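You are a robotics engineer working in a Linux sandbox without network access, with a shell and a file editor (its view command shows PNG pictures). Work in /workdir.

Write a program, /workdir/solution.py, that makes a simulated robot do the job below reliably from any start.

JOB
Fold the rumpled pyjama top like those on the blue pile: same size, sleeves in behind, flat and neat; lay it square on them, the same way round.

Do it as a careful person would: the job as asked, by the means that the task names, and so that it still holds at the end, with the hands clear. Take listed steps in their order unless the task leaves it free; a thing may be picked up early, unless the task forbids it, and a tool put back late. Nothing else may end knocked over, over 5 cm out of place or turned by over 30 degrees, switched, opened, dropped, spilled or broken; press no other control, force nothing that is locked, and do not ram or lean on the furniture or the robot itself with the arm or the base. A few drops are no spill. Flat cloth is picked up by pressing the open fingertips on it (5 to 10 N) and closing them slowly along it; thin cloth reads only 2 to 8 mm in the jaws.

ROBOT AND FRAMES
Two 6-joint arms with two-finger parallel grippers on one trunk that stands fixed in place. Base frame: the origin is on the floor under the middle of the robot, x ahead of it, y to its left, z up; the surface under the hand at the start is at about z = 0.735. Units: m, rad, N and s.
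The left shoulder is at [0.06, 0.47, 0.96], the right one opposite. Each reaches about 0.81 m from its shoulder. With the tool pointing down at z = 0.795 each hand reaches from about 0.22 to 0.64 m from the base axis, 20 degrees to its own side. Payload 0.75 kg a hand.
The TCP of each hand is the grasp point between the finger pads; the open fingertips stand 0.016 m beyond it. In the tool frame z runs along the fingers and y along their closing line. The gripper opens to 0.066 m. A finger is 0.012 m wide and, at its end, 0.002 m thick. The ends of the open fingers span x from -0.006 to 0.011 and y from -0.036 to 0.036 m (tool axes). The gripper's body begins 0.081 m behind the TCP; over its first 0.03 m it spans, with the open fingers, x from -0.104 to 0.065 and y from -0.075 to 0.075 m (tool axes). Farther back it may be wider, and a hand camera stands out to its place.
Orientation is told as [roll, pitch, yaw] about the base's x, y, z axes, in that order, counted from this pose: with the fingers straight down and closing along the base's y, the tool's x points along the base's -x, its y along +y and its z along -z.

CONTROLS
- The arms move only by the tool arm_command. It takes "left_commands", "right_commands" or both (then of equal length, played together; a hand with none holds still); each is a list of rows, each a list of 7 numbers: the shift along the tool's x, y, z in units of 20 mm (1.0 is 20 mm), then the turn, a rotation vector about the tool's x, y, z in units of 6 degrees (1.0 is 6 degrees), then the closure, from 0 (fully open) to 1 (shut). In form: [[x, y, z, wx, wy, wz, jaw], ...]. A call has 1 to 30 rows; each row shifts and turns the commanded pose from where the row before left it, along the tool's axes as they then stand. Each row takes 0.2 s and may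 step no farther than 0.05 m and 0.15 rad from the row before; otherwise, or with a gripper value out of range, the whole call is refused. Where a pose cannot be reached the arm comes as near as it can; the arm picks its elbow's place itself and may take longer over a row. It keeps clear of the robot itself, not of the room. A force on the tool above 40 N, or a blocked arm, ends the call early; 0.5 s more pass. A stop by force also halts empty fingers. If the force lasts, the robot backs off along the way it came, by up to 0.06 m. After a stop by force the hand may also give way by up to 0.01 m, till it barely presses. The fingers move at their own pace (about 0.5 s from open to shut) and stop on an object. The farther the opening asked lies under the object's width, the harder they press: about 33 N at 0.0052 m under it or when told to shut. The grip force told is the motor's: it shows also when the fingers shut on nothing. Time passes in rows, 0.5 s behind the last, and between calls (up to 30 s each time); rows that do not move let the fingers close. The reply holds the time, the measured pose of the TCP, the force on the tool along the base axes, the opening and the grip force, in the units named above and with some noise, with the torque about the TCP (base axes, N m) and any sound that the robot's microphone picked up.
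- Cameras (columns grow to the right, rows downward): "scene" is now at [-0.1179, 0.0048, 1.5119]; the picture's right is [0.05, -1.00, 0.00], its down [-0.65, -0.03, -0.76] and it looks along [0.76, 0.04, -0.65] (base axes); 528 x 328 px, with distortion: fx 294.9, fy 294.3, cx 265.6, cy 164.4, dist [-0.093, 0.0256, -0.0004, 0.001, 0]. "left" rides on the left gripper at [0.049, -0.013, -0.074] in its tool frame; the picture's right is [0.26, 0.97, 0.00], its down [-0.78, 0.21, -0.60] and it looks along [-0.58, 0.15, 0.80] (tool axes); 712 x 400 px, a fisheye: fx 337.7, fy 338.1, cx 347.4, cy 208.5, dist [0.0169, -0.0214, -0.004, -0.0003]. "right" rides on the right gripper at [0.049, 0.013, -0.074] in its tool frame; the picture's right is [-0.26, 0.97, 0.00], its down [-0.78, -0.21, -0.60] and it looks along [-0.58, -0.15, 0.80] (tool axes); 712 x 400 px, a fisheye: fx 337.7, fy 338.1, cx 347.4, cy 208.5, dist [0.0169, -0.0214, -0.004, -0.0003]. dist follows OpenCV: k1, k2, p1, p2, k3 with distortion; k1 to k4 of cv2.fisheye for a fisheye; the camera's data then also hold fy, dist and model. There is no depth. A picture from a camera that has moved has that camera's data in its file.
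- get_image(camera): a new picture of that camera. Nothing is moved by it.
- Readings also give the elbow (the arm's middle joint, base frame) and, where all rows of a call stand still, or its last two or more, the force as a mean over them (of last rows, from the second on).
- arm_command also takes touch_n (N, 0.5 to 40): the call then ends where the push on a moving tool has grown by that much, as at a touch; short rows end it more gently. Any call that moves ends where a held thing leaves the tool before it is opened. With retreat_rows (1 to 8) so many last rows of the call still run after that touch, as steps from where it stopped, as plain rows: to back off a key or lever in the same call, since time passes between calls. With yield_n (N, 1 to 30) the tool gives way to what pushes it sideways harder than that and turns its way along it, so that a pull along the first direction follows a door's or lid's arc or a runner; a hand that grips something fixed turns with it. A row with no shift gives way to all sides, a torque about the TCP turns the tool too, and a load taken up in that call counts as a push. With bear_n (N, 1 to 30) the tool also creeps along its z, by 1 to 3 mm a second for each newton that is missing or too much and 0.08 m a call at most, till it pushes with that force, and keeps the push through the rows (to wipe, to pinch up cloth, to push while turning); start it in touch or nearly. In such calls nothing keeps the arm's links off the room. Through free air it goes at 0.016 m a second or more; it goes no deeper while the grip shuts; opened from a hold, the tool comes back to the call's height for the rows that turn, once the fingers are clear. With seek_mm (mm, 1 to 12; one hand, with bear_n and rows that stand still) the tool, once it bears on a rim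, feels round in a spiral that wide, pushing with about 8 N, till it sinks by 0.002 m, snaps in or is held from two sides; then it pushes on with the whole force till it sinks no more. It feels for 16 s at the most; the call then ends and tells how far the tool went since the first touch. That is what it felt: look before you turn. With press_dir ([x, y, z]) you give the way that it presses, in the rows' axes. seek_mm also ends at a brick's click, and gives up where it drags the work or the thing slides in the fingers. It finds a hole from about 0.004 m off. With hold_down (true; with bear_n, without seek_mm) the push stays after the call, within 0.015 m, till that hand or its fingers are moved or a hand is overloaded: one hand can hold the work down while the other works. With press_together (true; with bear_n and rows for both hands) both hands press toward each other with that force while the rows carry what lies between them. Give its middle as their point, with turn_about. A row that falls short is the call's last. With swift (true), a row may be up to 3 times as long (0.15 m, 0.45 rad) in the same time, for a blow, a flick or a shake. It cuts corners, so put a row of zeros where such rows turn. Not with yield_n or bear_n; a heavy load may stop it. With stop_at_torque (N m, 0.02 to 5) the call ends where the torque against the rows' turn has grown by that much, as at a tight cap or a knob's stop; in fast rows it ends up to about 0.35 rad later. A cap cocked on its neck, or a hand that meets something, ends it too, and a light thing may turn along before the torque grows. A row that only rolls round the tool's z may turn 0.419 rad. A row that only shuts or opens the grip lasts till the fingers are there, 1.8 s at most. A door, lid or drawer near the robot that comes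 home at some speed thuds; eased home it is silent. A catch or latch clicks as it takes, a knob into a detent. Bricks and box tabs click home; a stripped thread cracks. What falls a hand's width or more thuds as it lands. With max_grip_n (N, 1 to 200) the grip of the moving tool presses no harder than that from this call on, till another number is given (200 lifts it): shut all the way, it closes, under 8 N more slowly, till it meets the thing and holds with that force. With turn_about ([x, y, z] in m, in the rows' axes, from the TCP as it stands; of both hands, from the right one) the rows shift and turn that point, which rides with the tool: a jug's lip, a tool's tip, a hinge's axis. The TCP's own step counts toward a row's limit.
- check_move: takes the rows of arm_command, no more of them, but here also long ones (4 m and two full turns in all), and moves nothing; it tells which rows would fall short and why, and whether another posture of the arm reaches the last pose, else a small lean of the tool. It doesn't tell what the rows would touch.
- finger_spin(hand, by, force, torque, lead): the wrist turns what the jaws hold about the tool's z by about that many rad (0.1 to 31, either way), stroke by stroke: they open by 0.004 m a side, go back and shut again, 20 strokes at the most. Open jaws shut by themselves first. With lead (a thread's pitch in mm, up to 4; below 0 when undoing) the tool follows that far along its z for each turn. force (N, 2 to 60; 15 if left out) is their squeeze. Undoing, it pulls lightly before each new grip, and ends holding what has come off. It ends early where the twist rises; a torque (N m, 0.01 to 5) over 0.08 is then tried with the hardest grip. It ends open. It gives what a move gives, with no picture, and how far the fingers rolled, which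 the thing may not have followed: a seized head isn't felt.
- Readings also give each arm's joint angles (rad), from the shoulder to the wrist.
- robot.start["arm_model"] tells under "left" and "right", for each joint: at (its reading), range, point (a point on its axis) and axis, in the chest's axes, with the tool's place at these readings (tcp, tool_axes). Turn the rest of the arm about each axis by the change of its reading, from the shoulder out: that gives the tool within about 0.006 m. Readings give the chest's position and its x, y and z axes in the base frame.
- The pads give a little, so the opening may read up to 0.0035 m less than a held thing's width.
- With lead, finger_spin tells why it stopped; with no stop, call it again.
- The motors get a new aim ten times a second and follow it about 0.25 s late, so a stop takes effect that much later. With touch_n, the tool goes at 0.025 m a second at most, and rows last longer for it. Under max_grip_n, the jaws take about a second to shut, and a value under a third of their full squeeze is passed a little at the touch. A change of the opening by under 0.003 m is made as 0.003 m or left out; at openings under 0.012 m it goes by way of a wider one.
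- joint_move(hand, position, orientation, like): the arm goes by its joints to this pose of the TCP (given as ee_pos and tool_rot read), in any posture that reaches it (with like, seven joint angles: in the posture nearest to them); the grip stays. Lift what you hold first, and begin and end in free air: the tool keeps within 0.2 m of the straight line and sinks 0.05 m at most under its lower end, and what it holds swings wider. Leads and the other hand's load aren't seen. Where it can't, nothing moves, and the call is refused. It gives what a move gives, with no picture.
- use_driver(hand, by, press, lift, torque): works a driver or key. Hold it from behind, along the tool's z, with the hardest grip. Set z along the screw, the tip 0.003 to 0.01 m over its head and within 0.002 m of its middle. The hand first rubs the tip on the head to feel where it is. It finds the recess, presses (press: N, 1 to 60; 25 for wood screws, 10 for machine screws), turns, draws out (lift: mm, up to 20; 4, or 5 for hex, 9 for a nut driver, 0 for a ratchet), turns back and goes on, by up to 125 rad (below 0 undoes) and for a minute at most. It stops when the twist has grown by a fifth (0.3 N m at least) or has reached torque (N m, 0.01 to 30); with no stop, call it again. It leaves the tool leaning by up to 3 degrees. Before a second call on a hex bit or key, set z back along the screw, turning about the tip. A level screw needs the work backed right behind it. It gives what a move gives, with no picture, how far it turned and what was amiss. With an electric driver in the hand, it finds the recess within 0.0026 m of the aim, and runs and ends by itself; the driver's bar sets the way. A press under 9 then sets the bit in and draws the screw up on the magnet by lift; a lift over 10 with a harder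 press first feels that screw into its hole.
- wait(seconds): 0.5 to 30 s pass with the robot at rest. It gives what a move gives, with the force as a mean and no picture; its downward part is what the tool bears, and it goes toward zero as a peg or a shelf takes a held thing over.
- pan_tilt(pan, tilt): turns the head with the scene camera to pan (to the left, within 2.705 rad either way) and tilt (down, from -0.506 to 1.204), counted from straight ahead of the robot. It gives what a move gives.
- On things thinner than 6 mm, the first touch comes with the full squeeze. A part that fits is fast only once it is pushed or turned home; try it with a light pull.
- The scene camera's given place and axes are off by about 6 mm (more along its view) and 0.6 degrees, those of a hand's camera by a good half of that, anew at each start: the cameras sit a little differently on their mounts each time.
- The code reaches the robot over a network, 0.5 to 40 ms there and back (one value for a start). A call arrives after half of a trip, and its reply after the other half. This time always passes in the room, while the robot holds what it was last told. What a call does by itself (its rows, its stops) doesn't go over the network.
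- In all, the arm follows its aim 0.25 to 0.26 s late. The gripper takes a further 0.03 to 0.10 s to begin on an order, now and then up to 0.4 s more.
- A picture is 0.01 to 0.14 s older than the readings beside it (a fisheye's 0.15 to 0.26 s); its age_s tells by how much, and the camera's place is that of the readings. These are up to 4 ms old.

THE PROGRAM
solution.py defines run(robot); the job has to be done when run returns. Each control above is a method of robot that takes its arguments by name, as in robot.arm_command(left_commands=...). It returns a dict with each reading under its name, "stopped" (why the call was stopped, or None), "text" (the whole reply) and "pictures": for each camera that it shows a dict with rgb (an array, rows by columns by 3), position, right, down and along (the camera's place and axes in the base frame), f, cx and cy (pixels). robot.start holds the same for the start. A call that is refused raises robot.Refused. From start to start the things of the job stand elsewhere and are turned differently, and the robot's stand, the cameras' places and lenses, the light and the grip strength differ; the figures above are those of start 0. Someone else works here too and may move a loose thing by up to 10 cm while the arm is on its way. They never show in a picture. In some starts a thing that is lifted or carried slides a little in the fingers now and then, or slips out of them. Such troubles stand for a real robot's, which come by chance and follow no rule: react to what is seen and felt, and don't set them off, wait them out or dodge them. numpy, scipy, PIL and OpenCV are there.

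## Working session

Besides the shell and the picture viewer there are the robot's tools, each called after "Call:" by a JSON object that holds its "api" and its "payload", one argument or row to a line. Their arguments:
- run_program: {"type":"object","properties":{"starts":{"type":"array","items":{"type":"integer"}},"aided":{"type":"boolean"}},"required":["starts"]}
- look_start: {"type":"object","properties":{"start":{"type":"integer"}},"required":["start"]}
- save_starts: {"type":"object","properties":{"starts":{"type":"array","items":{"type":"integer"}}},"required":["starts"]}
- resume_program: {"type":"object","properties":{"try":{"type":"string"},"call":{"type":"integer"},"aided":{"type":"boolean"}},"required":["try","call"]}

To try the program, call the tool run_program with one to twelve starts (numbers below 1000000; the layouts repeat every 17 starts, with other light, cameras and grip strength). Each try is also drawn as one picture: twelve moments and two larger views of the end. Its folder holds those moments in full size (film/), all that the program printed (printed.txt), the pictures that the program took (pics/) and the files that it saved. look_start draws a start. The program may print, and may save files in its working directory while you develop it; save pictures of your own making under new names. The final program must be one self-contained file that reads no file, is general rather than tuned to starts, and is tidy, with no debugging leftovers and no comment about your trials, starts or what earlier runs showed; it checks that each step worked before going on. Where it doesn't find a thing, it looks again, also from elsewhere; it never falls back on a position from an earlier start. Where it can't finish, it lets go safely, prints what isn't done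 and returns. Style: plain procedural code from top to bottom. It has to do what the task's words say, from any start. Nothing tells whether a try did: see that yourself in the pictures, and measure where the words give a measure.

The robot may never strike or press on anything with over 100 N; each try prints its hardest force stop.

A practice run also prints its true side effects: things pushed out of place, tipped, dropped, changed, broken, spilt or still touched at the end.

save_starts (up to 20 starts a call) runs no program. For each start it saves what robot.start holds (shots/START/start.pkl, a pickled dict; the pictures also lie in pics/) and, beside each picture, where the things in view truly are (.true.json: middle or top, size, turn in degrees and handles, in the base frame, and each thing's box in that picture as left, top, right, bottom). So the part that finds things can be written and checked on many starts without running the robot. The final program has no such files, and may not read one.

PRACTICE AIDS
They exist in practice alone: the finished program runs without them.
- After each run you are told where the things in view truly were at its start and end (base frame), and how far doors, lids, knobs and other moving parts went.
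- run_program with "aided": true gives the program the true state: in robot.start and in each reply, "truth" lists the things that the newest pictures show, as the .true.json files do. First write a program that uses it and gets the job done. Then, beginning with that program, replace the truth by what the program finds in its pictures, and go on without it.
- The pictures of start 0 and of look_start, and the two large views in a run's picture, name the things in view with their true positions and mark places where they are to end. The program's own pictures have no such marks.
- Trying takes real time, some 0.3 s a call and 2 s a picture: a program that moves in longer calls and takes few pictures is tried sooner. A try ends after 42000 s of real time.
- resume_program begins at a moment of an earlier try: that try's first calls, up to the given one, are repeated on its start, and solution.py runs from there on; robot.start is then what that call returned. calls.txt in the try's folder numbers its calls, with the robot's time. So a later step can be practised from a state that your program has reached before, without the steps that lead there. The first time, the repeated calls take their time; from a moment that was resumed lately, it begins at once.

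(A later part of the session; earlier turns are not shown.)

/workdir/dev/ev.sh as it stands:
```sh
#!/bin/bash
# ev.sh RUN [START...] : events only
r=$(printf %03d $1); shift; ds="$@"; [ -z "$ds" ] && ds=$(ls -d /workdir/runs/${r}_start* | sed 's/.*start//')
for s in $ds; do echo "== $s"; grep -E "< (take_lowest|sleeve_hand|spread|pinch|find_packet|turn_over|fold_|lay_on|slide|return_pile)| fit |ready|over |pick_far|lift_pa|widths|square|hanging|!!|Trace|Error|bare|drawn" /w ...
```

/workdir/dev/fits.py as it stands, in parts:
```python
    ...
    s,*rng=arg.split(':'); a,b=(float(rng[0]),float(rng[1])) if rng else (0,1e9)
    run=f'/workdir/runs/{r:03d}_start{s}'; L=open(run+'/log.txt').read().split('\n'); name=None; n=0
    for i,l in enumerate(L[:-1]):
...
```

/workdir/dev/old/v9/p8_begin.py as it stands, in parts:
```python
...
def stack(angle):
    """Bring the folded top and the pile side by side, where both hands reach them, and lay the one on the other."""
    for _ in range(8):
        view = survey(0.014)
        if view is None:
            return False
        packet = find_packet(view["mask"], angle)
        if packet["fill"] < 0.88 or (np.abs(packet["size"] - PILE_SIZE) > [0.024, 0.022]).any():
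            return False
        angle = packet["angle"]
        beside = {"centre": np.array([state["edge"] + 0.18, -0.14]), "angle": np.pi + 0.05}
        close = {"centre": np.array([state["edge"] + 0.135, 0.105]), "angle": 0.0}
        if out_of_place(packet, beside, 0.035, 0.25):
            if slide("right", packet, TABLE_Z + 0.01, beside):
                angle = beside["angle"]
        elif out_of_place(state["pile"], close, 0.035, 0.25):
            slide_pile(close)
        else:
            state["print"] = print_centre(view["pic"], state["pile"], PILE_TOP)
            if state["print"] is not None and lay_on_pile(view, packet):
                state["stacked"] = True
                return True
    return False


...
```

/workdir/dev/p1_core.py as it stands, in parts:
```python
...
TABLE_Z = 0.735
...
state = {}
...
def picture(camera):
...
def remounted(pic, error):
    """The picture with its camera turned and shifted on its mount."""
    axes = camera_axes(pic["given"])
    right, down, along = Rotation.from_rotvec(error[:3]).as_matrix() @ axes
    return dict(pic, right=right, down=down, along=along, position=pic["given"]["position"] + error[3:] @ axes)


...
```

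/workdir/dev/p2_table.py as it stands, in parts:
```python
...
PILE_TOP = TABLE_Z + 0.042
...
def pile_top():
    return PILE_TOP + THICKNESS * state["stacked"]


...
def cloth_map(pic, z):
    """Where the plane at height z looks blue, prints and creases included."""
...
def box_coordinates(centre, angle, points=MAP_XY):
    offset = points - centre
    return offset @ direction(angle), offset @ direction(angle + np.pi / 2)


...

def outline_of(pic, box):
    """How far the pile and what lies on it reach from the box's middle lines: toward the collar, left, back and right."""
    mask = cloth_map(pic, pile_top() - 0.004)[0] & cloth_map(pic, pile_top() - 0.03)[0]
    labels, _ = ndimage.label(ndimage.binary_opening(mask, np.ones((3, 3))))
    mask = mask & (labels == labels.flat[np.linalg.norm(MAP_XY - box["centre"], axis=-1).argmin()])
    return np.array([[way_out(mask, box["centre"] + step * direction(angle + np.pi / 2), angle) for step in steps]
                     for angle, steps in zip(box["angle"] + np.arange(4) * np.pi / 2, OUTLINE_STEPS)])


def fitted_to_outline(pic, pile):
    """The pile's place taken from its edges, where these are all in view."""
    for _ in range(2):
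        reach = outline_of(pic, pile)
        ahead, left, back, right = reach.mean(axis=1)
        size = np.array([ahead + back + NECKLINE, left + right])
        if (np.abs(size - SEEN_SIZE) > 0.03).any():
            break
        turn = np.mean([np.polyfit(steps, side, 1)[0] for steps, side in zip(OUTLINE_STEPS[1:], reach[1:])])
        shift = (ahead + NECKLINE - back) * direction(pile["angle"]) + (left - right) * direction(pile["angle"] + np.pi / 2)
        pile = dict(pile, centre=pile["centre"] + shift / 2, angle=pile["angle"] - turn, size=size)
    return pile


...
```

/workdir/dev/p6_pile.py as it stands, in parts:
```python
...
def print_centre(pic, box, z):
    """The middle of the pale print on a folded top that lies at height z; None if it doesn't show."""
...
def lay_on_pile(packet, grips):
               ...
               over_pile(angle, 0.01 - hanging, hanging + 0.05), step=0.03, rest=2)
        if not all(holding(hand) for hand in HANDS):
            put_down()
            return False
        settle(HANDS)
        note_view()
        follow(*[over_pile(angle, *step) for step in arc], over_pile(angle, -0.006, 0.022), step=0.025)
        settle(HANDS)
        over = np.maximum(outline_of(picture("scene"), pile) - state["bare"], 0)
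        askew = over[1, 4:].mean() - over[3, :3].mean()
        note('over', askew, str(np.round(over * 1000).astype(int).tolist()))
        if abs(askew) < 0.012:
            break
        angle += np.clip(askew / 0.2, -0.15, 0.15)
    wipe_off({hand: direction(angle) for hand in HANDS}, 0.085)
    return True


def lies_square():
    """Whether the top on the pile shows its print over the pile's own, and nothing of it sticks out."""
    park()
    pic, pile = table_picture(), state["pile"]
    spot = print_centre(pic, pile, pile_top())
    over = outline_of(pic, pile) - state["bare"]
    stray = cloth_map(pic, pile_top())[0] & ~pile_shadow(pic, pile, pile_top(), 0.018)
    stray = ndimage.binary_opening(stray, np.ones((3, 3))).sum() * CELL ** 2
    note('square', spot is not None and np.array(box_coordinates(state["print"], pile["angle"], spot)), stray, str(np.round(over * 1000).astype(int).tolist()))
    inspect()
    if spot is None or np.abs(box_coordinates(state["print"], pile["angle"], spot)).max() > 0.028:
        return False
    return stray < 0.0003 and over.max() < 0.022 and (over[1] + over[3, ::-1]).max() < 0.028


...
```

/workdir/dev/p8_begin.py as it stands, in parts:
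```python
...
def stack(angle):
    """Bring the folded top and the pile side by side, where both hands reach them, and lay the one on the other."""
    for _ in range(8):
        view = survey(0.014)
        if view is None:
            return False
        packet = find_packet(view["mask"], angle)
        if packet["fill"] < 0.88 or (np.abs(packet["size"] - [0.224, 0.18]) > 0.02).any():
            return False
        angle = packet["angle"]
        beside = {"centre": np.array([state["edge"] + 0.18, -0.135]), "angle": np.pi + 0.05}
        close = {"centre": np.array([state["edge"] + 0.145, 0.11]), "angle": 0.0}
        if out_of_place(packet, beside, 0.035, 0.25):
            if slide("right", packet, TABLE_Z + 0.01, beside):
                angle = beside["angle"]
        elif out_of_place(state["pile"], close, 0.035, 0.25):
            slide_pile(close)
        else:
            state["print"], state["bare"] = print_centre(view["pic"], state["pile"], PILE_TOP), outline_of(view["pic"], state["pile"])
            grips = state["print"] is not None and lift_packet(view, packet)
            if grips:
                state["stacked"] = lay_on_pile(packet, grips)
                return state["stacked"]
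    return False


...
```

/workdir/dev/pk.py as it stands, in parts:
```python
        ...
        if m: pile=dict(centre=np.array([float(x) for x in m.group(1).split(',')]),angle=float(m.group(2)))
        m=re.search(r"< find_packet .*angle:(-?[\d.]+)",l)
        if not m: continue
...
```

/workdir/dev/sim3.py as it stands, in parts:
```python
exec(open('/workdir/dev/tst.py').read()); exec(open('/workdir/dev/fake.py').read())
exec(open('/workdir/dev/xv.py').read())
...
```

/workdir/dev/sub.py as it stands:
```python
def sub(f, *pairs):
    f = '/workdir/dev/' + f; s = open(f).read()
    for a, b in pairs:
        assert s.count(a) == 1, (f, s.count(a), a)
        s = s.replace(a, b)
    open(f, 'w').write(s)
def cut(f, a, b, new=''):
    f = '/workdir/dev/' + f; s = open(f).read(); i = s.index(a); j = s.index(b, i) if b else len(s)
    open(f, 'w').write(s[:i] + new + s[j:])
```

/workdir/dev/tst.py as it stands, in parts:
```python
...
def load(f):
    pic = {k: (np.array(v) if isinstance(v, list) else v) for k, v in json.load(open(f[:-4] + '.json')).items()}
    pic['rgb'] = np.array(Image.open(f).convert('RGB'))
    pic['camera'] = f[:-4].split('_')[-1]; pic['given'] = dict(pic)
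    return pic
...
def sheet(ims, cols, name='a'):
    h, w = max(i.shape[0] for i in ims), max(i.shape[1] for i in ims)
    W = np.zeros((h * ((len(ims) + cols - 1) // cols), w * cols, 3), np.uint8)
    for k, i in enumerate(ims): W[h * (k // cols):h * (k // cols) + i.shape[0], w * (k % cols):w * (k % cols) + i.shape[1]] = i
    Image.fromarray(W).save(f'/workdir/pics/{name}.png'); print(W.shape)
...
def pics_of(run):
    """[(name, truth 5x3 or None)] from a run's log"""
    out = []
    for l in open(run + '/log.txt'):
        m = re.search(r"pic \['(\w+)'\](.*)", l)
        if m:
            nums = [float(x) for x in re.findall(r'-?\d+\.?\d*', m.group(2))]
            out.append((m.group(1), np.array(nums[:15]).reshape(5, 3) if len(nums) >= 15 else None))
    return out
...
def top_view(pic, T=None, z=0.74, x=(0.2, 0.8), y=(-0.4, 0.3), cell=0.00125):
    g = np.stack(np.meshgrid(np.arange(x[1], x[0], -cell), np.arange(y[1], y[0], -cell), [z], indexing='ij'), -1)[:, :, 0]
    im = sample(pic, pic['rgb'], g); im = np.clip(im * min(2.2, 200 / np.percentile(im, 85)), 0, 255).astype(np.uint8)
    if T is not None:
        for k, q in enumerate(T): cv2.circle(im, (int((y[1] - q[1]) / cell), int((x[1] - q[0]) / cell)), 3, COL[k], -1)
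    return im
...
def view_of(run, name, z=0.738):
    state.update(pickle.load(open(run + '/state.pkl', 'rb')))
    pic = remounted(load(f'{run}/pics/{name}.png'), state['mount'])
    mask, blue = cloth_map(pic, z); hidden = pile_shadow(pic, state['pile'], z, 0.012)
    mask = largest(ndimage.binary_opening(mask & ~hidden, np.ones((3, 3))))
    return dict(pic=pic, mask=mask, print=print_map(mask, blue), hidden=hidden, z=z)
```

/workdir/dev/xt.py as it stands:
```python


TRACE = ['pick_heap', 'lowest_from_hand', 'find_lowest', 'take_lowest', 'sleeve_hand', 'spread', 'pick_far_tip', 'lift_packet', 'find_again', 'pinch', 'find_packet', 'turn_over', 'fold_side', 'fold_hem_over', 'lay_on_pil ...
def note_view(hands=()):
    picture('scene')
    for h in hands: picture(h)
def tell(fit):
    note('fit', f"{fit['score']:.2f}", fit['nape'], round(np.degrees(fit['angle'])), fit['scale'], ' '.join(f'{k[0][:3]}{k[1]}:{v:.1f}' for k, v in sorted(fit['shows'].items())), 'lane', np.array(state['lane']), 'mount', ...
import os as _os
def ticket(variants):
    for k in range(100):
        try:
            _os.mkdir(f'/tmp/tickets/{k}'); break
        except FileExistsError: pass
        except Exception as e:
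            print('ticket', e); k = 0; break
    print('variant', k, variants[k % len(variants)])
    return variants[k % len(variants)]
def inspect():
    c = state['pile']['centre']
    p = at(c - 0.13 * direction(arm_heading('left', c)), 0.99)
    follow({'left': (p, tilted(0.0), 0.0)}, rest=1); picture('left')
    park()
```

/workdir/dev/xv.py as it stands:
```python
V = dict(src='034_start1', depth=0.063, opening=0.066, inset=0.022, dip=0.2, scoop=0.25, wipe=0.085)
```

```bash
cd /workdir/dev; cat /workdir/runs/036_start1/log.txt | cut -c1-230 | sed -E 's/\[\[0.*\]\] //; s/ pile \(.*//' | grep -v -E "find_again|pic \["; cat > lv.py <<'EOF'
# lv.py RUN START... : top views of the lay on the pile (last survey, in hand, released) + the hand camera's look
exec(open('/workdir/dev/tst.py').read())
ims=[]; r=int(sys.argv[1])
for s in sys.argv[2:]:
    run=f'/workdir/runs/{r:03d}_start{s}'; st=pickle.load(open(run+'/state.pkl','rb')); L=open(run+'/log.txt').read().split('\n'); name=None; want=[]
    for i,l in enumerate(L):
        m=re.search(r"pic \['(\w+)'\]",l)
        if m:
            name=m.group(1); t=l.split()[0]
            if L[i-2].split()[2:3]==['square']: want.append((name,t,0))
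        if '< find_packet' in l: last=(name,t,0.745)
        if '< lift_packet' in l: want.append(last)
        if l.split()[2:3] in (['over'],['square']): want.append((name,t,0.787))
    for name,t,z in want:
        p=load(f'{run}/pics/{name}.png')
        if z:
            e=st['edge']; im=top_view(remounted(p,st['mount']),x=(e-0.01,e+0.33),y=(-0.26,0.04) if z<0.76 else (-0.04,0.26),cell=0.001,z=z)
        else:
            im=np.clip(p['rgb']*min(2.2,205/np.percentile(p['rgb'],85)),0,255).astype(np.uint8)[::-1,::-1][60:400,215:515].copy()
        cv2.putText(im,f'{s} t{t} #{name[:3]}',(3,14),0,0.5,(255,0,0)); ims.append(im)
sheet(ims,int(os.environ.get('COLS',6)))
EOF
python3 lv.py 36 1
```

```text
 177.8     3 pile {'score': np.float32(1.1963489), 'centre': array([0.384, 0.092]), 'angle': np.float64(0.0)}
 177.8     3 fine {'score': np.float32(1.1963489), 'centre': array([0.396, 0.098]), 'angle': np.float64(0.11132480365712048), 'size': array([0.212, 0.177])}
 177.8     3 < find_packet (<(380, 581)>, 3.142) -> {centre:[ 0.428 -0.15 ], angle:3.072, size:[0.217 0.175], fill:0.984}
 182.7     6   #3 17  l[ 0.352 -0.072  0.794] e[ 1.  2. -1.] F[-0.  1.  3.] w64.7 q4=-0.1 r[ 0.339 -0.216  0.794] e[-2. -2. -2.] F[2. 1. 5.] w65.5 q4=-0.1
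 184.1    14   #6 3  l[ 0.356 -0.064  0.761] e[ 1. -1.  4.] F[-0.  2.  8.] w64.7 q4=-0.1 r[ 0.341 -0.223  0.758] e[-0.  1.  1.] F[1. 1. 5.] w65.5 q4=-0.2
 187.7    58   #7 15  l[ 0.388 -0.075  0.757] e[ 4. -7.  8.] F[-5.  7. 13.] w9.0 q4=-0.4 r[ 0.372 -0.221  0.757] e[0. 3. 7.] F[-6. -6. 15.] w7.3 q4=-1.0
 187.7    58 < pinch ({left:{spot:[ 0.395 -0.08 ], yaw:1.441, lean:[ 0.18  -0.165], out:[-0.992  0.129], dip:0.200, opening:0.066, cost:0.023, inner:[ 0.387 -0.084], scoop -> True
 189.3    85   #11 5  l[ 0.409 -0.078  0.807] e[  3.  -3. -13.] F[-14.  23.   1.] w8.4 q4=-0.1 r[ 0.392 -0.219  0.817] e[ 3.  4. -3.] F[-1. -0. -8.] w7.0 q4=-0.1
 189.3    86 bare 0 1299
 191.2   110   #13 6  l[ 0.445 -0.08   0.958] e[ -3.  -4. -13.] F[-1.  0. -6.] w8.4 q4=-0.2 r[ 0.435 -0.223  0.971] e[ 1.  3. -4.] F[ 1.  1. -8.] w7.0 q4=-0.0
 191.2   110 < lift_packet ({pic:<pic>, mask:<(380, 581)>, print:<(380, 581)>, hidden:<(380, 581)>, z:0.743}, {centre:[ 0.428 -0.15 ], angle:3.072, size:[0.217 0.175], fill:0.98 -> {left:{spot:[ 0.395 -0.08 ], yaw:1.441, lean:[ 0.
 194.2   148   #14 12  l[0.289 0.163 0.985] e[  2.  -3. -12.] F[  8. -11.   1.] w8.4 q4=0.0 r[0.302 0.009 0.992] e[ 1.  3. -5.] F[-10. -18.  -6.] w7.0 q4=0.1
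 194.9   158   #15 1  l[0.287 0.165 0.997] e[ 0. -1.  0.] F[ 0. -2. -7.] w8.4 q4=0.0 r[0.3   0.005 0.998] e[-0. -1.  1.] F[11. 19.  3.] w7.0 q4=0.1
 197.8   203   #17 11  l[0.425 0.178 0.817] e[ 1. -3.  3.] F[-11.   5.   4.] w8.4 q4=0.1 r[0.433 0.02  0.817] e[-5.  0.  3.] F[-11. -12.   2.] w7.0 q4=0.2
 198.5   218   #18 1  l[0.426 0.181 0.813] e[ 1.  0. -1.] F[ 8. -8.  4.] w8.4 q4=0.1 r[0.438 0.021 0.814] e[ 1.  2. -0.] F[-10. -10.   3.] w7.0 q4=0.2
 198.5   219 over 0.012662320687240936 [[0, 0, 0, 1, 1, 0, 0], [0, 6, 9, 14, 17, 17, 4], [0, 0, 0, 0, 0, 0, 0], [0, 0, 0, 0, 0, 0, 0]]
 201.7   265   #20 12  l[0.284 0.157 0.996] e[-0.  1. -1.] F[-1. -1. -8.] w8.4 q4=0.0 r[ 0.309 -0.002  0.994] e[ 3.  1. -3.] F[ -9. -15.  -5.] w7.0 q4=0.1
 202.4   274   #21 1  l[0.284 0.156 0.997] e[-0.  0.  0.] F[-3.  5. -5.] w8.4 q4=0.0 r[ 0.308 -0.005  0.998] e[ 2. -2.  1.] F[11. 20.  3.] w7.0 q4=0.1
 205.3   315   #23 11  l[0.421 0.178 0.815] e[ 0. -2.  1.] F[-11.   6.   4.] w8.4 q4=0.1 r[0.437 0.017 0.811] e[-6. -2. -2.] F[-14. -14.   3.] w7.0 q4=0.2
 206.1   328   #24 1  l[0.421 0.18  0.814] e[ 1. -0. -0.] F[ 5. -6.  4.] w8.4 q4=0.1 r[0.446 0.023 0.817] e[3. 4. 4.] F[-18. -17.   2.] w7.0 q4=0.2
 206.1   329 over 0.00589282555651097 [[0, 0, 2, 2, 2, 0, 0], [0, 5, 5, 8, 10, 11, 6], [0, 0, 0, 0, 0, 0, 0], [0, 5, 5, 1, 0, 0, 0]]
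 208.8   362   #26 9  l[0.506 0.196 0.827] e[ 2.  2. -0.] F[-14.   9.  -0.] w50.4 q4=0.1 r[0.531 0.035 0.832] e[5. 1. 2.] F[-16. -14.   2.] w50.1 q4=0.3
 210.0   365   #27 3  l[0.506 0.197 0.909] e[2. 2. 3.] F[-2.  2. -7.] w50.4 q4=0.1 r[0.532 0.036 0.912] e[6. 2. 3.] F[ 1.  0. -7.] w50.1 q4=0.3
 210.0   365 < lay_on_pile ({centre:[ 0.428 -0.15 ], angle:3.072, size:[0.217 0.175], fill:0.984}, {left:{spot:[ 0.395 -0.08 ], yaw:1.441, lean:[ 0.18  -0.165], out:[-0.992  0.1 -> True
 213.9   367   #28 16  l[0.237 0.502 1.028] e[-3.  2. -2.] F[7. 0. 4.] w66.1 q4=0.0 r[ 0.245 -0.499  1.036] e[5. 1. 6.] F[ 4. -2. -7.] w66.1 q4=0.0
 213.9   368 square [0.005 0.029] 0.0 [[4, -4, 2, 4, 3, 0, 8], [9, 6, 7, 7, 7, 8, 7], [6, 4, 5, 3, 4, 3, 2], [3, 4, 2, 1, -2, -2, -3]]
 216.7   369   #30 10  l[0.311 0.195 0.989] e[ 2.  1. -1.] F[-9. 10. -5.] w66.1 q4=0.0
 219.5   372   #32 11  l[0.24 0.5  1.03] e[-0.  0.  0.] F[ 7. -1.  5.] w66.1 q4=0.0 r[ 0.238 -0.501  1.027] e[-2. -1. -3.] F[ 8. -0.  6.] w66.1 q4=-0.0
 219.5   372 OK False
(341, 1800, 3)
```

View /workdir/pics/a.png

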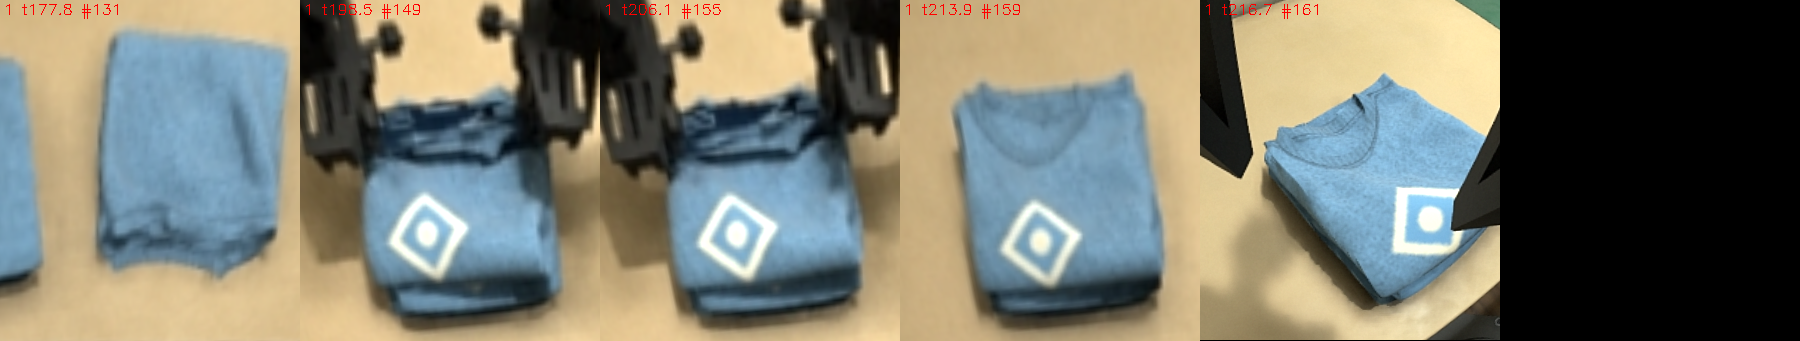

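```bash
cd /workdir/dev; cat > /tmp/e.py <<'EOF'
from sub import *
sub('p2_table.py', ('def outline_of(pic, box):', 'def outline_of(pic, box, top):'),
 ('cloth_map(pic, pile_top() - 0.004)[0] & cloth_map(pic, pile_top() - 0.03)[0]', 'cloth_map(pic, top - 0.004)[0] & cloth_map(pic, TABLE_Z + 0.012)[0]'),
 ('outline_of(pic, pile)', 'outline_of(pic, pile, pile_top())'))
sub('p6_pile.py', ('outline_of(picture("scene"), pile)', 'outline_of(picture("scene"), pile, PILE_TOP + 0.02)'), ('outline_of(pic, pile)', 'outline_of(pic, pile, pile_top())'),
 ('np.abs(box_coordinates(state["print"], pile["angle"], spot)).max() > 0.028', '(np.abs(box_coordinates(state["print"], pile["angle"], spot)) > [0.022, 0.035]).any()'),
 ('abs(askew) < 0.012', 'abs(askew) < 0.01'))
sub('p8_begin.py', ('''            state["print"], state["bare"] = print_centre(view["pic"], state["pile"], PILE_TOP), outline_of(view["pic"], state["pile"])
''', '''            state["print"] = print_centre(view["pic"], state["pile"], PILE_TOP)
            state["bare"] = outline_of(view["pic"], state["pile"], PILE_TOP)
'''))
EOF
PYTHONPATH=. python3 /tmp/e.py; echo "V = dict(attempts=6, time=300)" > xv.py; ./build.sh xt.py xv.py
```

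```text
(no output)
```

Call:
{"api": "run_program", "payload": {
  "starts": [18,21,22,23,27,30],
  "aided": true
}}

```text
start 18: the program ran to its end; ended at 302 s after 203 calls; force stops 0; side effects: none; picture: runs/037_start18/film.png
truly, at the start (base frame, m): rumpled pyjama top middle [0.464, 0.088, 0.757], its own corners (two of the hem, then the upper outer ends) [[0.418, 0.057, 0.738], [0.467, 0.095, 0.737], [0.507, 0.032, 0.736], [0.402, 0.195, 0.737]], the middle of its top edge [0.504, 0.13, 0.737], 22% lying open; slatted drainer middle [0.32, -0.355, 0.744], turned 0.0 degrees; folded pyjama top middle [0.54, 0.405, 0.766], turned -94.0 degrees; pink soap middle [0.32, -0.47, 0.747], turned 0.0 degrees
truly, at the end (base frame, m): rumpled pyjama top middle [0.41, -0.085, 0.744], its own corners (two of the hem, then the upper outer ends) [[0.512, 0.159, 0.742], [0.532, -0.108, 0.752], [0.236, -0.282, 0.736], [0.548, -0.035, 0.736]], the middle of its top edge [0.4, -0.228, 0.737], 45% lying open; pink soap middle [0.32, -0.47, 0.747], turned 0.0 degrees; soap dish middle [0.32, -0.595, 0.75], turned 0.0 degrees; slatted drainer middle [0.32, -0.355, 0.744], turned 0.0 degrees; soap lid middle [0.32, -0.72, 0.759], turned 0.0 degrees; folded pyjama top middle [0.54, 0.405, 0.766], turned -94.0 degrees; folded pyjama top middle [0.55, 0.404, 0.745], turned -97.0 degrees
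EXC ValueError: attempt to get argmax of an empty sequence

start 21: the program ran to its end; ended at 311 s after 209 calls; force stops 0; side effects: none; picture: runs/037_start21/film.png
truly, at the start (base frame, m): rumpled pyjama top middle [0.501, 0.026, 0.757], its own corners (two of the hem, then the upper outer ends) [[0.445, 0.025, 0.738], [0.507, 0.03, 0.737], [0.506, -0.044, 0.736], [0.506, 0.149, 0.737]], the middle of its top edge [0.557, 0.04, 0.737], 22% lying open; slatted drainer middle [0.37, -0.305, 0.744], turned 0.0 degrees; folded pyjama top middle [0.461, 0.38, 0.766], turned -104.0 degrees; folded pyjama top middle [0.471, 0.38, 0.745], turned -107.0 degrees; pink soap middle [0.37, -0.42, 0.747], turned 0.0 degrees
truly, at the end (base frame, m): rumpled pyjama top middle [0.448, -0.049, 0.741], its own corners (two of the hem, then the upper outer ends) [[0.492, 0.179, 0.737], [0.533, -0.085, 0.741], [0.283, -0.233, 0.696], [0.649, 0.014, 0.737]], the middle of its top edge [0.502, -0.198, 0.737], 58% lying open; soap dish middle [0.37, -0.545, 0.75], turned 0.0 degrees; pink soap middle [0.37, -0.42, 0.747], turned 0.0 degrees; soap lid middle [0.37, -0.67, 0.759], turned 0.0 degrees; slatted drainer middle [0.37, -0.305, 0.744], turned 0.0 degrees; folded pyjama top middle [0.461, 0.38, 0.766], turned -104.0 degrees; folded pyjama top middle [0.471, 0.38, 0.745], turned -107.0 degrees
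EXC ValueError: attempt to get argmax of an empty sequence

start 22: the program ran to its end; ended at 62 s after 42 calls; force stops 0; side effects: none; picture: runs/037_start22/film.png
truly, at the start (base frame, m): rumpled pyjama top middle [0.477, 0.055, 0.757], its own corners (two of the hem, then the upper outer ends) [[0.44, 0.014, 0.738], [0.478, 0.062, 0.737], [0.531, 0.012, 0.736], [0.39, 0.143, 0.737]], the middle of its top edge [0.505, 0.106, 0.737], 22% lying open; folded pyjama top middle [0.475, 0.272, 0.766], turned -67.0 degrees; folded pyjama top middle [0.482, 0.28, 0.745], turned -70.0 degrees; slatted drainer middle [0.32, -0.355, 0.744], turned 0.0 degrees
truly, at the end (base frame, m): rumpled pyjama top middle [0.462, -0.136, 0.745], its own corners (two of the hem, then the upper outer ends) [[0.54, -0.17, 0.747], [0.587, 0.101, 0.737], [0.635, -0.145, 0.736], [0.227, -0.256, 0.724]], the middle of its top edge [0.427, -0.278, 0.745], 52% lying open; pink soap middle [0.32, -0.47, 0.747], turned 0.0 degrees; soap dish middle [0.32, -0.595, 0.75], turned 0.0 degrees; slatted drainer middle [0.32, -0.355, 0.744], turned 0.0 degrees; soap lid middle [0.32, -0.72, 0.759], turned 0.0 degrees; folded pyjama top middle [0.475, 0.272, 0.766], turned -67.0 degrees; folded pyjama top middle [0.482, 0.28, 0.745], turned -70.0 degrees
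EXC ValueError: attempt to get argmax of an empty sequence

start 23: the program ran to its end; ended at 371 s after 270 calls; force stops 0; side effects: none; picture: runs/037_start23/film.png
truly, at the start (base frame, m): rumpled pyjama top middle [0.449, 0.0, 0.757], its own corners (two of the hem, then the upper outer ends) [[0.399, -0.024, 0.738], [0.453, 0.006, 0.737], [0.483, -0.062, 0.736], [0.403, 0.114, 0.737]], the middle of its top edge [0.494, 0.036, 0.737], 22% lying open; folded pyjama top middle [0.535, 0.391, 0.766], turned -96.0 degrees; folded pyjama top middle [0.545, 0.388, 0.745], turned -99.0 degrees; slatted drainer middle [0.32, -0.355, 0.744], turned 0.0 degrees
truly, at the end (base frame, m): rumpled pyjama top middle [0.409, 0.025, 0.769], its own corners (two of the hem, then the upper outer ends) [[0.451, -0.023, 0.793], [0.474, -0.013, 0.811], [0.432, -0.012, 0.745], [0.428, 0.06, 0.736]], the middle of its top edge [0.334, 0.019, 0.736], 19% lying open; pink soap middle [0.32, -0.47, 0.747], turned 0.0 degrees; soap dish middle [0.32, -0.595, 0.75], turned 0.0 degrees; slatted drainer middle [0.32, -0.355, 0.744], turned 0.0 degrees; soap lid middle [0.32, -0.72, 0.759], turned 0.0 degrees; folded pyjama top middle [0.535, 0.391, 0.766], turned -96.0 degrees; folded pyjama top middle [0.545, 0.388, 0.745], turned -99.0 degrees
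Not done: the top does not lie neatly folded on the pile.

start 27: the program ran to its end; ended at 326 s after 207 calls; force stops 0; side effects: none; picture: runs/037_start27/film.png
truly, at the start (base frame, m): rumpled pyjama top middle [0.475, -0.005, 0.757], its own corners (two of the hem, then the upper outer ends) [[0.427, -0.033, 0.738], [0.478, 0.001, 0.737], [0.514, -0.063, 0.736], [0.42, 0.105, 0.736]], the middle of its top edge [0.517, 0.035, 0.737], 22% lying open; folded pyjama top middle [0.478, 0.344, 0.766], turned -59.0 degrees; folded pyjama top middle [0.484, 0.349, 0.745], turned -61.0 degrees; slatted drainer middle [0.32, -0.355, 0.744], turned 0.0 degrees; pink soap middle [0.32, -0.47, 0.747], turned 0.0 degrees
truly, at the end (base frame, m): rumpled pyjama top middle [0.385, -0.105, 0.747], its own corners (two of the hem, then the upper outer ends) [[0.534, 0.001, 0.749], [0.527, 0.066, 0.738], [0.428, -0.192, 0.736], [0.393, -0.23, 0.737]], the middle of its top edge [0.229, -0.257, 0.745], 48% lying open; pink soap middle [0.32, -0.47, 0.747], turned 0.0 degrees; soap dish middle [0.32, -0.595, 0.75], turned 0.0 degrees; slatted drainer middle [0.32, -0.355, 0.744], turned 0.0 degrees; soap lid middle [0.32, -0.72, 0.759], turned 0.0 degrees; folded pyjama top middle [0.476, 0.353, 0.766], turned -55.0 degrees; folded pyjama top middle [0.48, 0.358, 0.745], turned -57.0 degrees
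Not done: the top does not lie neatly folded on the pile.

start 30: the program ran to its end; ended at 224 s after 137 calls; force stops 0; side effects: none; picture: runs/037_start30/film.png
truly, at the start (base frame, m): rumpled pyjama top middle [0.511, -0.015, 0.757], its own corners (two of the hem, then the upper outer ends) [[0.463, -0.043, 0.738], [0.514, -0.009, 0.737], [0.55, -0.073, 0.736], [0.455, 0.095, 0.737]], the middle of its top edge [0.553, 0.025, 0.737], 22% lying open; slatted drainer middle [0.32, -0.355, 0.744], turned 0.0 degrees
truly, at the end (base frame, m): rumpled pyjama top middle [0.575, 0.293, 0.789], its own corners (two of the hem, then the upper outer ends) [[0.634, 0.384, 0.783], [0.677, 0.329, 0.786], [0.57, 0.326, 0.783], [0.617, 0.249, 0.791]], the middle of its top edge [0.655, 0.354, 0.783], 27% lying open; pink soap middle [0.32, -0.47, 0.747], turned 0.0 degrees; soap dish middle [0.32, -0.595, 0.75], turned 0.0 degrees; slatted drainer middle [0.32, -0.355, 0.744], turned 0.0 degrees; soap lid middle [0.32, -0.72, 0.759], turned 0.0 degrees
```

```bash
cd /workdir/dev; W=120 ./ev.sh 37 | sed 's/|\([0-9]* fit\)/\n  \1/g' | cut -c1-800; grep -A14 Traceback /workdir/runs/037_start22/log.txt | tail -9
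```

```text
== 18
29 tl=0.296|44 tl=0.432|47 hanging 0.3490566037735849 [0.462 -0.188] 316.94826264415826
  60 fit 0.58 [0.505 -0.273] -71 [1.019 0.951] hem-1:0.0 hem1:0.2 sid-1:0.0 sid1:0.9 sle1:0.9
  89 fit 0.70 [0.371 -0.267] -97 [1.013 0.998] sid-1:0.4
  113 fit 0.80 [0.365 -0.255] -90 [0.981 0.997] sid1:0.9 sle1:0.5|125 pick_far_tip=right|152 tl=0.426|154 hanging 0.42452830188679247 [0.534 -0.107] 333.8332955216987|170 tl=0.415|172 hanging 0.4339622641509434 [0.507 -0.13 ] 325.4706777558861
  185 fit 0.26 [0.478 -0.206] -51 [0.993 0.98 ] hem-1:0.0 hem1:0.0 nec-1:0.2 sid-1:0.0 sid1:0.0 sle-1:0.7 sle1:0.2|197 pick_far_tip=right|209 tl=0.316|224 tl=0.438|227 hanging 0.4009433962264151 [0.542 0.089] 44.632531526669865|242 spread=F|254 !! stopped in row 2 (left hand): the held thing left the tool; the commanded pose is now the measured one|269 tl=0.360|285 tl=0.427|288 hanging 0.41037735849056606 [0.476 -0.185] 315.20219304395516
  301 fit 0.30 [0.403 -0.226] -61 [0.994 0.954] hem-1:0.0 hem1:0.0 sid-1:0.0 sid1:0.0 sle-1:0.0 sle1:0.7|301 Traceback (most recent call last):|ValueError: attempt to get argmax of an empty sequence|
== 21
30 tl=0.178|45 tl=0.436|48 hanging 0.330188679245283 [0.438 0.072] 46.44059355503071|63 spread=F|90 tl=0.231|105 tl=0.428|108 hanging 0.3915094339622642 [0.466 -0.192] 315.22006718750777
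  121 fit 0.32 [0.516 -0.23 ] -67 [1.014 0.972] hem-1:0.0 hem1:0.0 nec1:0.6 sho-1:0.7 sid-1:0.2 sid1:0.7 sle-1:0.7 sle1:0.|124 pinch=F|124 pick_far_tip=None|162 tl=0.396|164 hanging 0.2641509433962264 [0.408 -0.21 ] 307.31202176853395|182 tl=0.375|185 hanging 0.32547169811320753 [0.43 -0.193] 309.36216593142035
  197 fit 0.42 [0.475 -0.263] -68 [0.99 0.981] hem-1:0.0 hem1:0.0 nec1:0.7 sho1:0.9 sid-1:0.0 sid1:0.6 sle-1:0.2 sle1:0.9
  222 fit 0.47 [0.407 -0.234] -93 [1.011 0.948] hem-1:0.0 hem1:0.0 nec-1:0.1 sho-1:0.0 sid-1:0.9 sid1:0.6 sle1:0.8
  251 fit 0.49 [0.399 -0.236] -93 [1.013 0.942] hem-1:0.2 sho1:0.9 sid-1:0.7 sle1:0.0|263 pick_far_tip=right|277 tl=0.464|280 hanging 0.5235849056603774 [0.556 -0.104] 335.1678134188087|295 tl=0.399|298 hanging 0.4009433962264151 [0.536 -0.121] 327.5534674520755
  310 fit 0.41 [0.513 -0.184] -56 [0.987 0.974] hem-1:0.0 hem1:0.0 nec-1:0.7 nec1:0.9 sid-1:0.0 sid1:0.3 sle-1:0.8 sle1:0.|310 Traceback (most recent call last):|ValueError: attempt to get argmax of an empty sequence|
== 22
30 tl=0.248|45 tl=0.425|48 hanging 0.4669811320754717 [0.477 -0.186] 316.57461999761665
  61 fit 0.34 [0.419 -0.294] -79 [0.983 1. ] hem-1:0.0 hem1:0.0 sid-1:0.0 sid1:0.0 sle-1:0.3 sle1:0.8|61 Traceback (most recent call last):|ValueError: attempt to get argmax of an empty sequence|
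== 23
48 tl=0.223|66 tl=0.404|69 hanging 0.36792452830188677 [0.462 -0.202] 310.0875106713037
  82 fit 0.63 [0.507 -0.305] -70 [0.997 0.995] hem-1:0.0 hem1:0.3 sid-1:0.0 sle-1:0.7
  107 fit 0.73 [0.354 -0.27 ] -101 [1.014 0.976] sid-1:0.6
  132 fit 0.75 [0.37 -0.254] -92 [1.015 0.994] hem-1:0.8 sid1:0.6 sle1:0.9
  158 fit 0.91 [0.397 -0.249] -94 [1.018 0.991]|158 widths [0.182 0.18 0.19 0.193 0.182]|167 !! right hand out of reach, approached as far as the arm can: row 5 (row 5: joint 2 at its end (1 is at the shoulder|173 drawn [0.011 0.158] {'left': array([0.488, -0.03 ]), 'right': array([0.349, -0.028])}|182 find_packet={centre:[0.417 0.02 ], angle:-1.731, size:[0.219 0.204], fill:0.954}|218 tl=0.365|235 tl=0.390|238 hanging 0.25 [0.428 -0.189] 312.5879561060705|254 tl=0.415|257 hanging 0.22641509433962265 [0.371 -0.236] 300.77782068907277
  269 fit 0.17 [0.469 -0.147] -40 [1.001 0.959] hem-1:0.0 hem1:0.0 nec-1:0.1 sho-1:0.5 sho1:0.5 sid-1:0.0 sid1:0.0 sle-1:0|280 pick_far_tip=right|296 tl=0.402|298 hanging 0.2783018867924528 [0.231 0.13 ] 118.18124034515918|315 tl=0.363|334 tl=0.342|351 tl=0.340|366 spread=F|371 return_pile=T|
== 27
25 tl=0.275|41 tl=0.433|44 hanging 0.4056603773584906 [0.498 -0.143] 322.9484891750439
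  58 fit 0.61 [0.5 -0.218] -69 [0.989 0.944] hem-1:0.0 hem1:0.4 nec-1:0.9 nec1:0.9 sid-1:0.1 sle-1:0.9
  81 fit 0.72 [0.403 -0.25 ] -92 [0.99 0.988] sid-1:0.0
  105 fit 0.91 [0.39 -0.241] -87 [1.011 0.993] hem1:0.9 sle1:0.9
  127 fit 0.95 [0.408 -0.237] -88 [1.019 0.991]|127 widths [0.19 0.186 0.182 0.184 0.176]|141 drawn [-0.005 0.156] {'left': array([0.469, -0.025]), 'right': array([0.339, -0.039])}|151 find_packet={centre:[0.4 0.023], angle:-1.572, size:[0.207 0.196], fill:0.984}|156 bare 0 1285|165 find_packet={centre:[0.444 -0.124], angle:3.139, size:[0.216 0.192], fill:0.979}|168 bare 17 1126|177 find_packet={centre:[0.444 -0.124], angle:3.174, size:[0.216 0.194], fill:0.976}|189 bare 0 1141|191 lift_packet=|199 over -0.022035951085511755 [[0, 0, 0, 0, 0, 0, 0], [0, 8, 12, 8, 6, 5, 1], [0, 0, 0, 0, 0, 0, 0], [28, 28, 22, 14, 1|206 over -0.007181471076607765 [[0, 0, 0, 0, 0, 0, 0], [0, 8, 12, 9, 11, 12, 11], [0, 0, 0, 0, 0, 0, 4], [20, 20, 16, 14|214 square [-0.017 0.013] 0.0 [[-12, -12, -6, -3, -6, -12,
  324 fit 0.22 [0.505 -0.292] -68 [0.998 0.99 ] hem-1:0.0 hem1:0.3 nec-1:0.0 nec1:0.0 sho-1:0.0 sho1:0.0 sid-1:0.2 sle-1:0|324 return_pile=T|
== 30
25 tl=0.272|40 tl=0.426|43 hanging 0.38207547169811323 [0.477 -0.193] 316.481323125582
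  56 fit 0.59 [0.475 -0.298] -71 [1.017 0.999] hem-1:0.0 hem1:0.3 sid-1:0.1 sle-1:0.6
  81 fit 0.67 [0.363 -0.294] -96 [1.011 1.009] nec1:0.9 sho-1:0.8 sid-1:0.7 sle1:0.7
  105 fit 0.98 [0.373 -0.27 ] -90 [1.005 1.01 ]
  126 fit 0.97 [0.389 -0.267] -90 [1. 1.004] hem1:0.9 nec1:0.9|126 widths [0.184 0.178 0.18 0.178 0.172]|140 drawn [-0.001 0.156] {'left': array([0.459, -0.044]), 'right': array([0.333, -0.052])}|150 find_packet={centre:[0.397 -0.004], angle:-1.700, size:[0.217 0.183], fill:0.971}|155 bare 0 1485|164 find_packet={centre:[0.432 -0.147], angle:3.139, size:[0.22 0.182], fill:0.986}|168 bare 73 1311|177 find_packet={centre:[0.433 -0.147], angle:3.157, size:[0.221 0.183], fill:0.982}|188 bare 0 1032|190 lift_packet=|197 over 0.008077972470513489 [[0, 0, 0, 0, 0, 0, 0], [0, 4, 11, 12, 10, 9, 9], [0, 0, 0, 0, 0, 0, 0], [1, 2, 1, 0, 0, 0|205 square [-0.009 0.022] 0.0 [[-2, -8, -6, -4, -5, -11, -10], [13, 14, 14, 12, 12, 12, 11], [-8, -8, -5, -5, -5, -3, -4|214 bare 70 1293|223 return_pile=T|
            ~~~~^^
  File "solution.py", line 1329, in fold
    folded = (NEAR,) if turn_over(view, fit) else folded
                        ~~~~~~~~~^^^^^^^^^^^
  File "solution.py", line 1422, in g
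    r = f(*a, **k)
  File "solution.py", line 1034, in turn_over
    grips = fold_line_grips(view, fit)
  File "solution.py", line 1014, in fold_line_grips
```

```bash
cd /workdir/dev; for s in 18 21 22 23 27 30; do tail -3 /workdir/runs/037_start$s/log.txt | head -1 | cut -c1-60; grep -E "^ *[0-9]+\.[0-9] " /workdir/runs/037_start$s/log.txt | tail -1 | cut -c1-14; done; grep -E " (square|over) " /workdir/runs/037_start{27,30}/log.txt | cut -c19-260; python3 lv.py 37 27 30
```

```text
    return bound(*args, **kwds)
 301.9  2512 T
    return bound(*args, **kwds)
 310.9  2594 T
    return bound(*args, **kwds)
  61.7   740 T
 371.3  2893 pile {'score': np.float32(1.2793843), 'centre':
 371.3  2893 <
 324.8  2683 pile {'score': np.float32(1.1451657), 'centre':
 324.8  2683 <
 223.7  1909 pile {'score': np.float32(1.4178226), 'centre':
 223.7  1909 <
start27/log.txt: 199.0  1770 over -0.022035951085511755 [[0, 0, 0, 0, 0, 0, 0], [0, 8, 12, 8, 6, 5, 1], [0, 0, 0, 0, 0, 0, 0], [28, 28, 22, 14, 10, 0, 0]]
start27/log.txt: 206.5  1891 over -0.007181471076607765 [[0, 0, 0, 0, 0, 0, 0], [0, 8, 12, 9, 11, 12, 11], [0, 0, 0, 0, 0, 0, 4], [20, 20, 16, 14, 10, 0, 0]]
start27/log.txt: 214.0  1925 square [-0.017  0.013] 0.0 [[-12, -12, -6, -3, -6, -12, -10], [-14, 6, 13, 10, 13, 14, 13], [-2, -5, -87, -75, 0, 2, 4], [20, 21, 20, 17, 15, 12, 9]]
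start30/log.txt: 197.8  1726 over 0.008077972470513489 [[0, 0, 0, 0, 0, 0, 0], [0, 4, 11, 12, 10, 9, 9], [0, 0, 0, 0, 0, 0, 0], [1, 2, 1, 0, 0, 0, 0]]
start30/log.txt: 205.3  1772 square [-0.009  0.022] 0.0 [[-2, -8, -6, -4, -5, -11, -10], [13, 14, 14, 12, 12, 12, 11], [-8, -8, -5, -5, -5, -3, -4], [1, 2, 2, 0, -2, -3, -4]]
(682, 1800, 3)
```

View /workdir/pics/a.png

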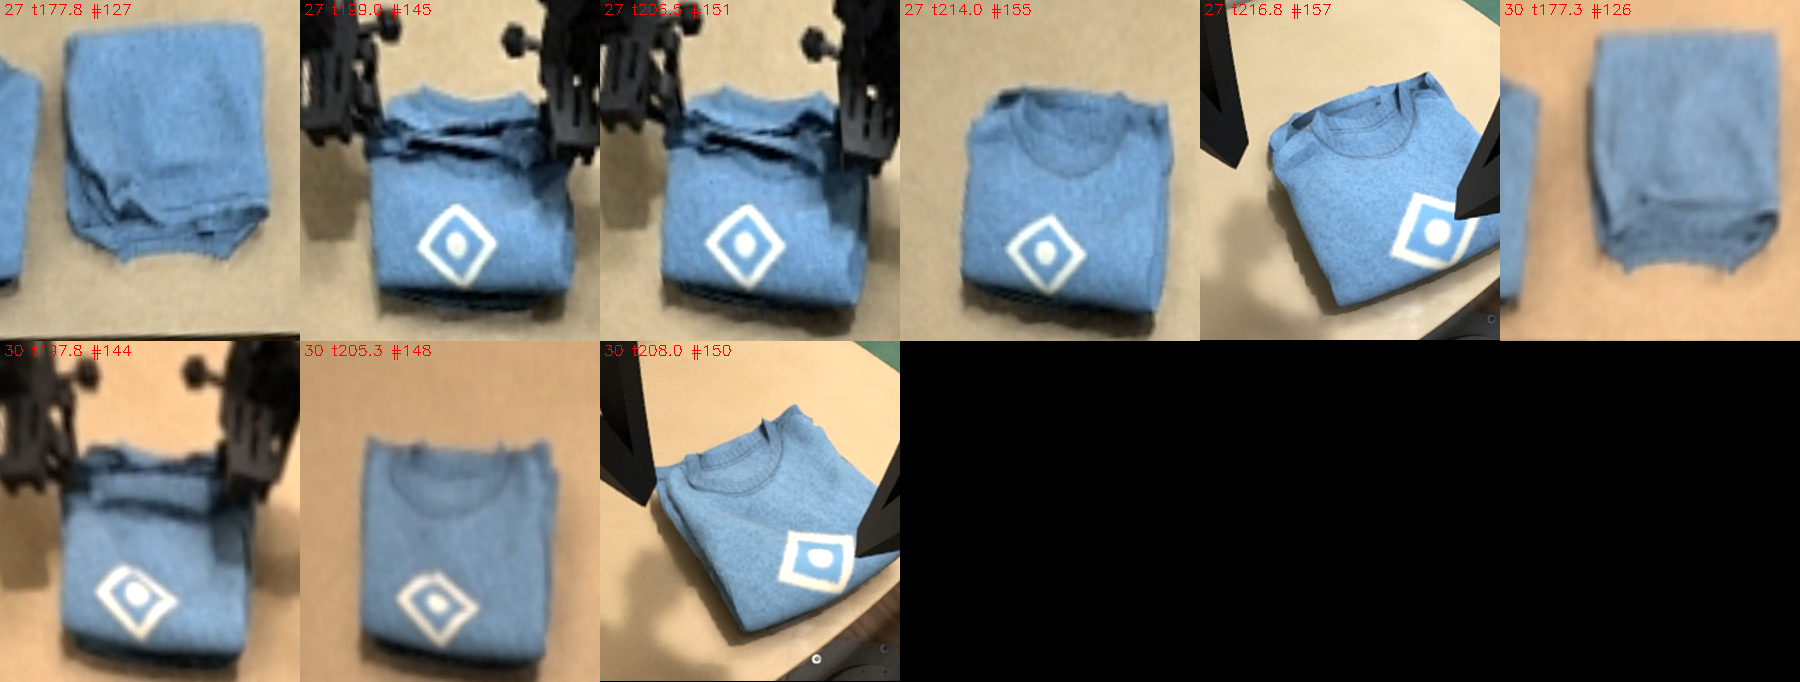

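View /workdir/runs/037_start30/film.png

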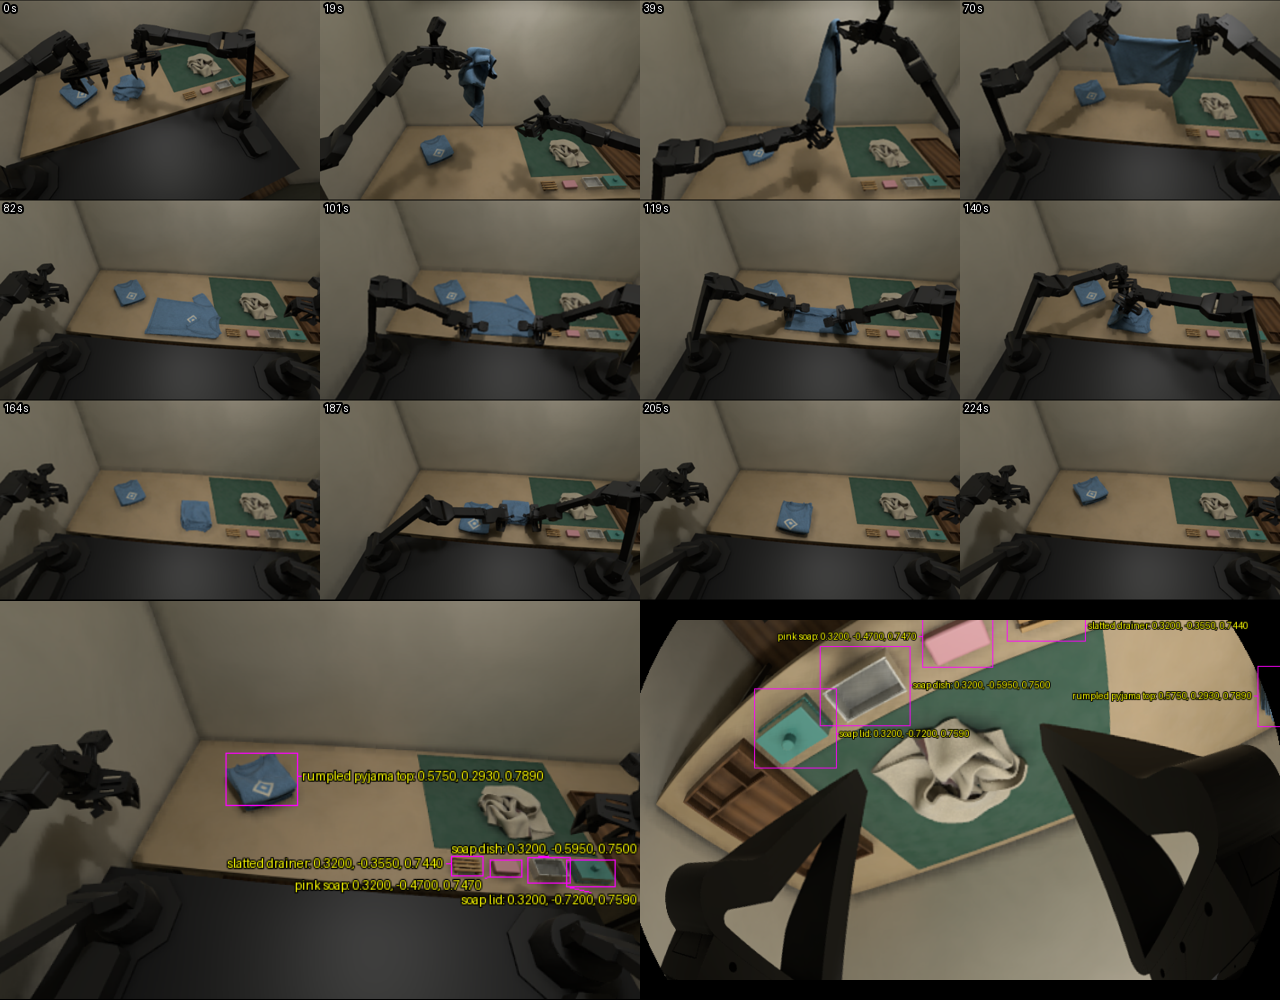

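```bash
cd /workdir/dev; python3 fits.py 37 18 21 22 23 27:0:130 30:0:130
```

```text
(1425, 1600, 3)
```

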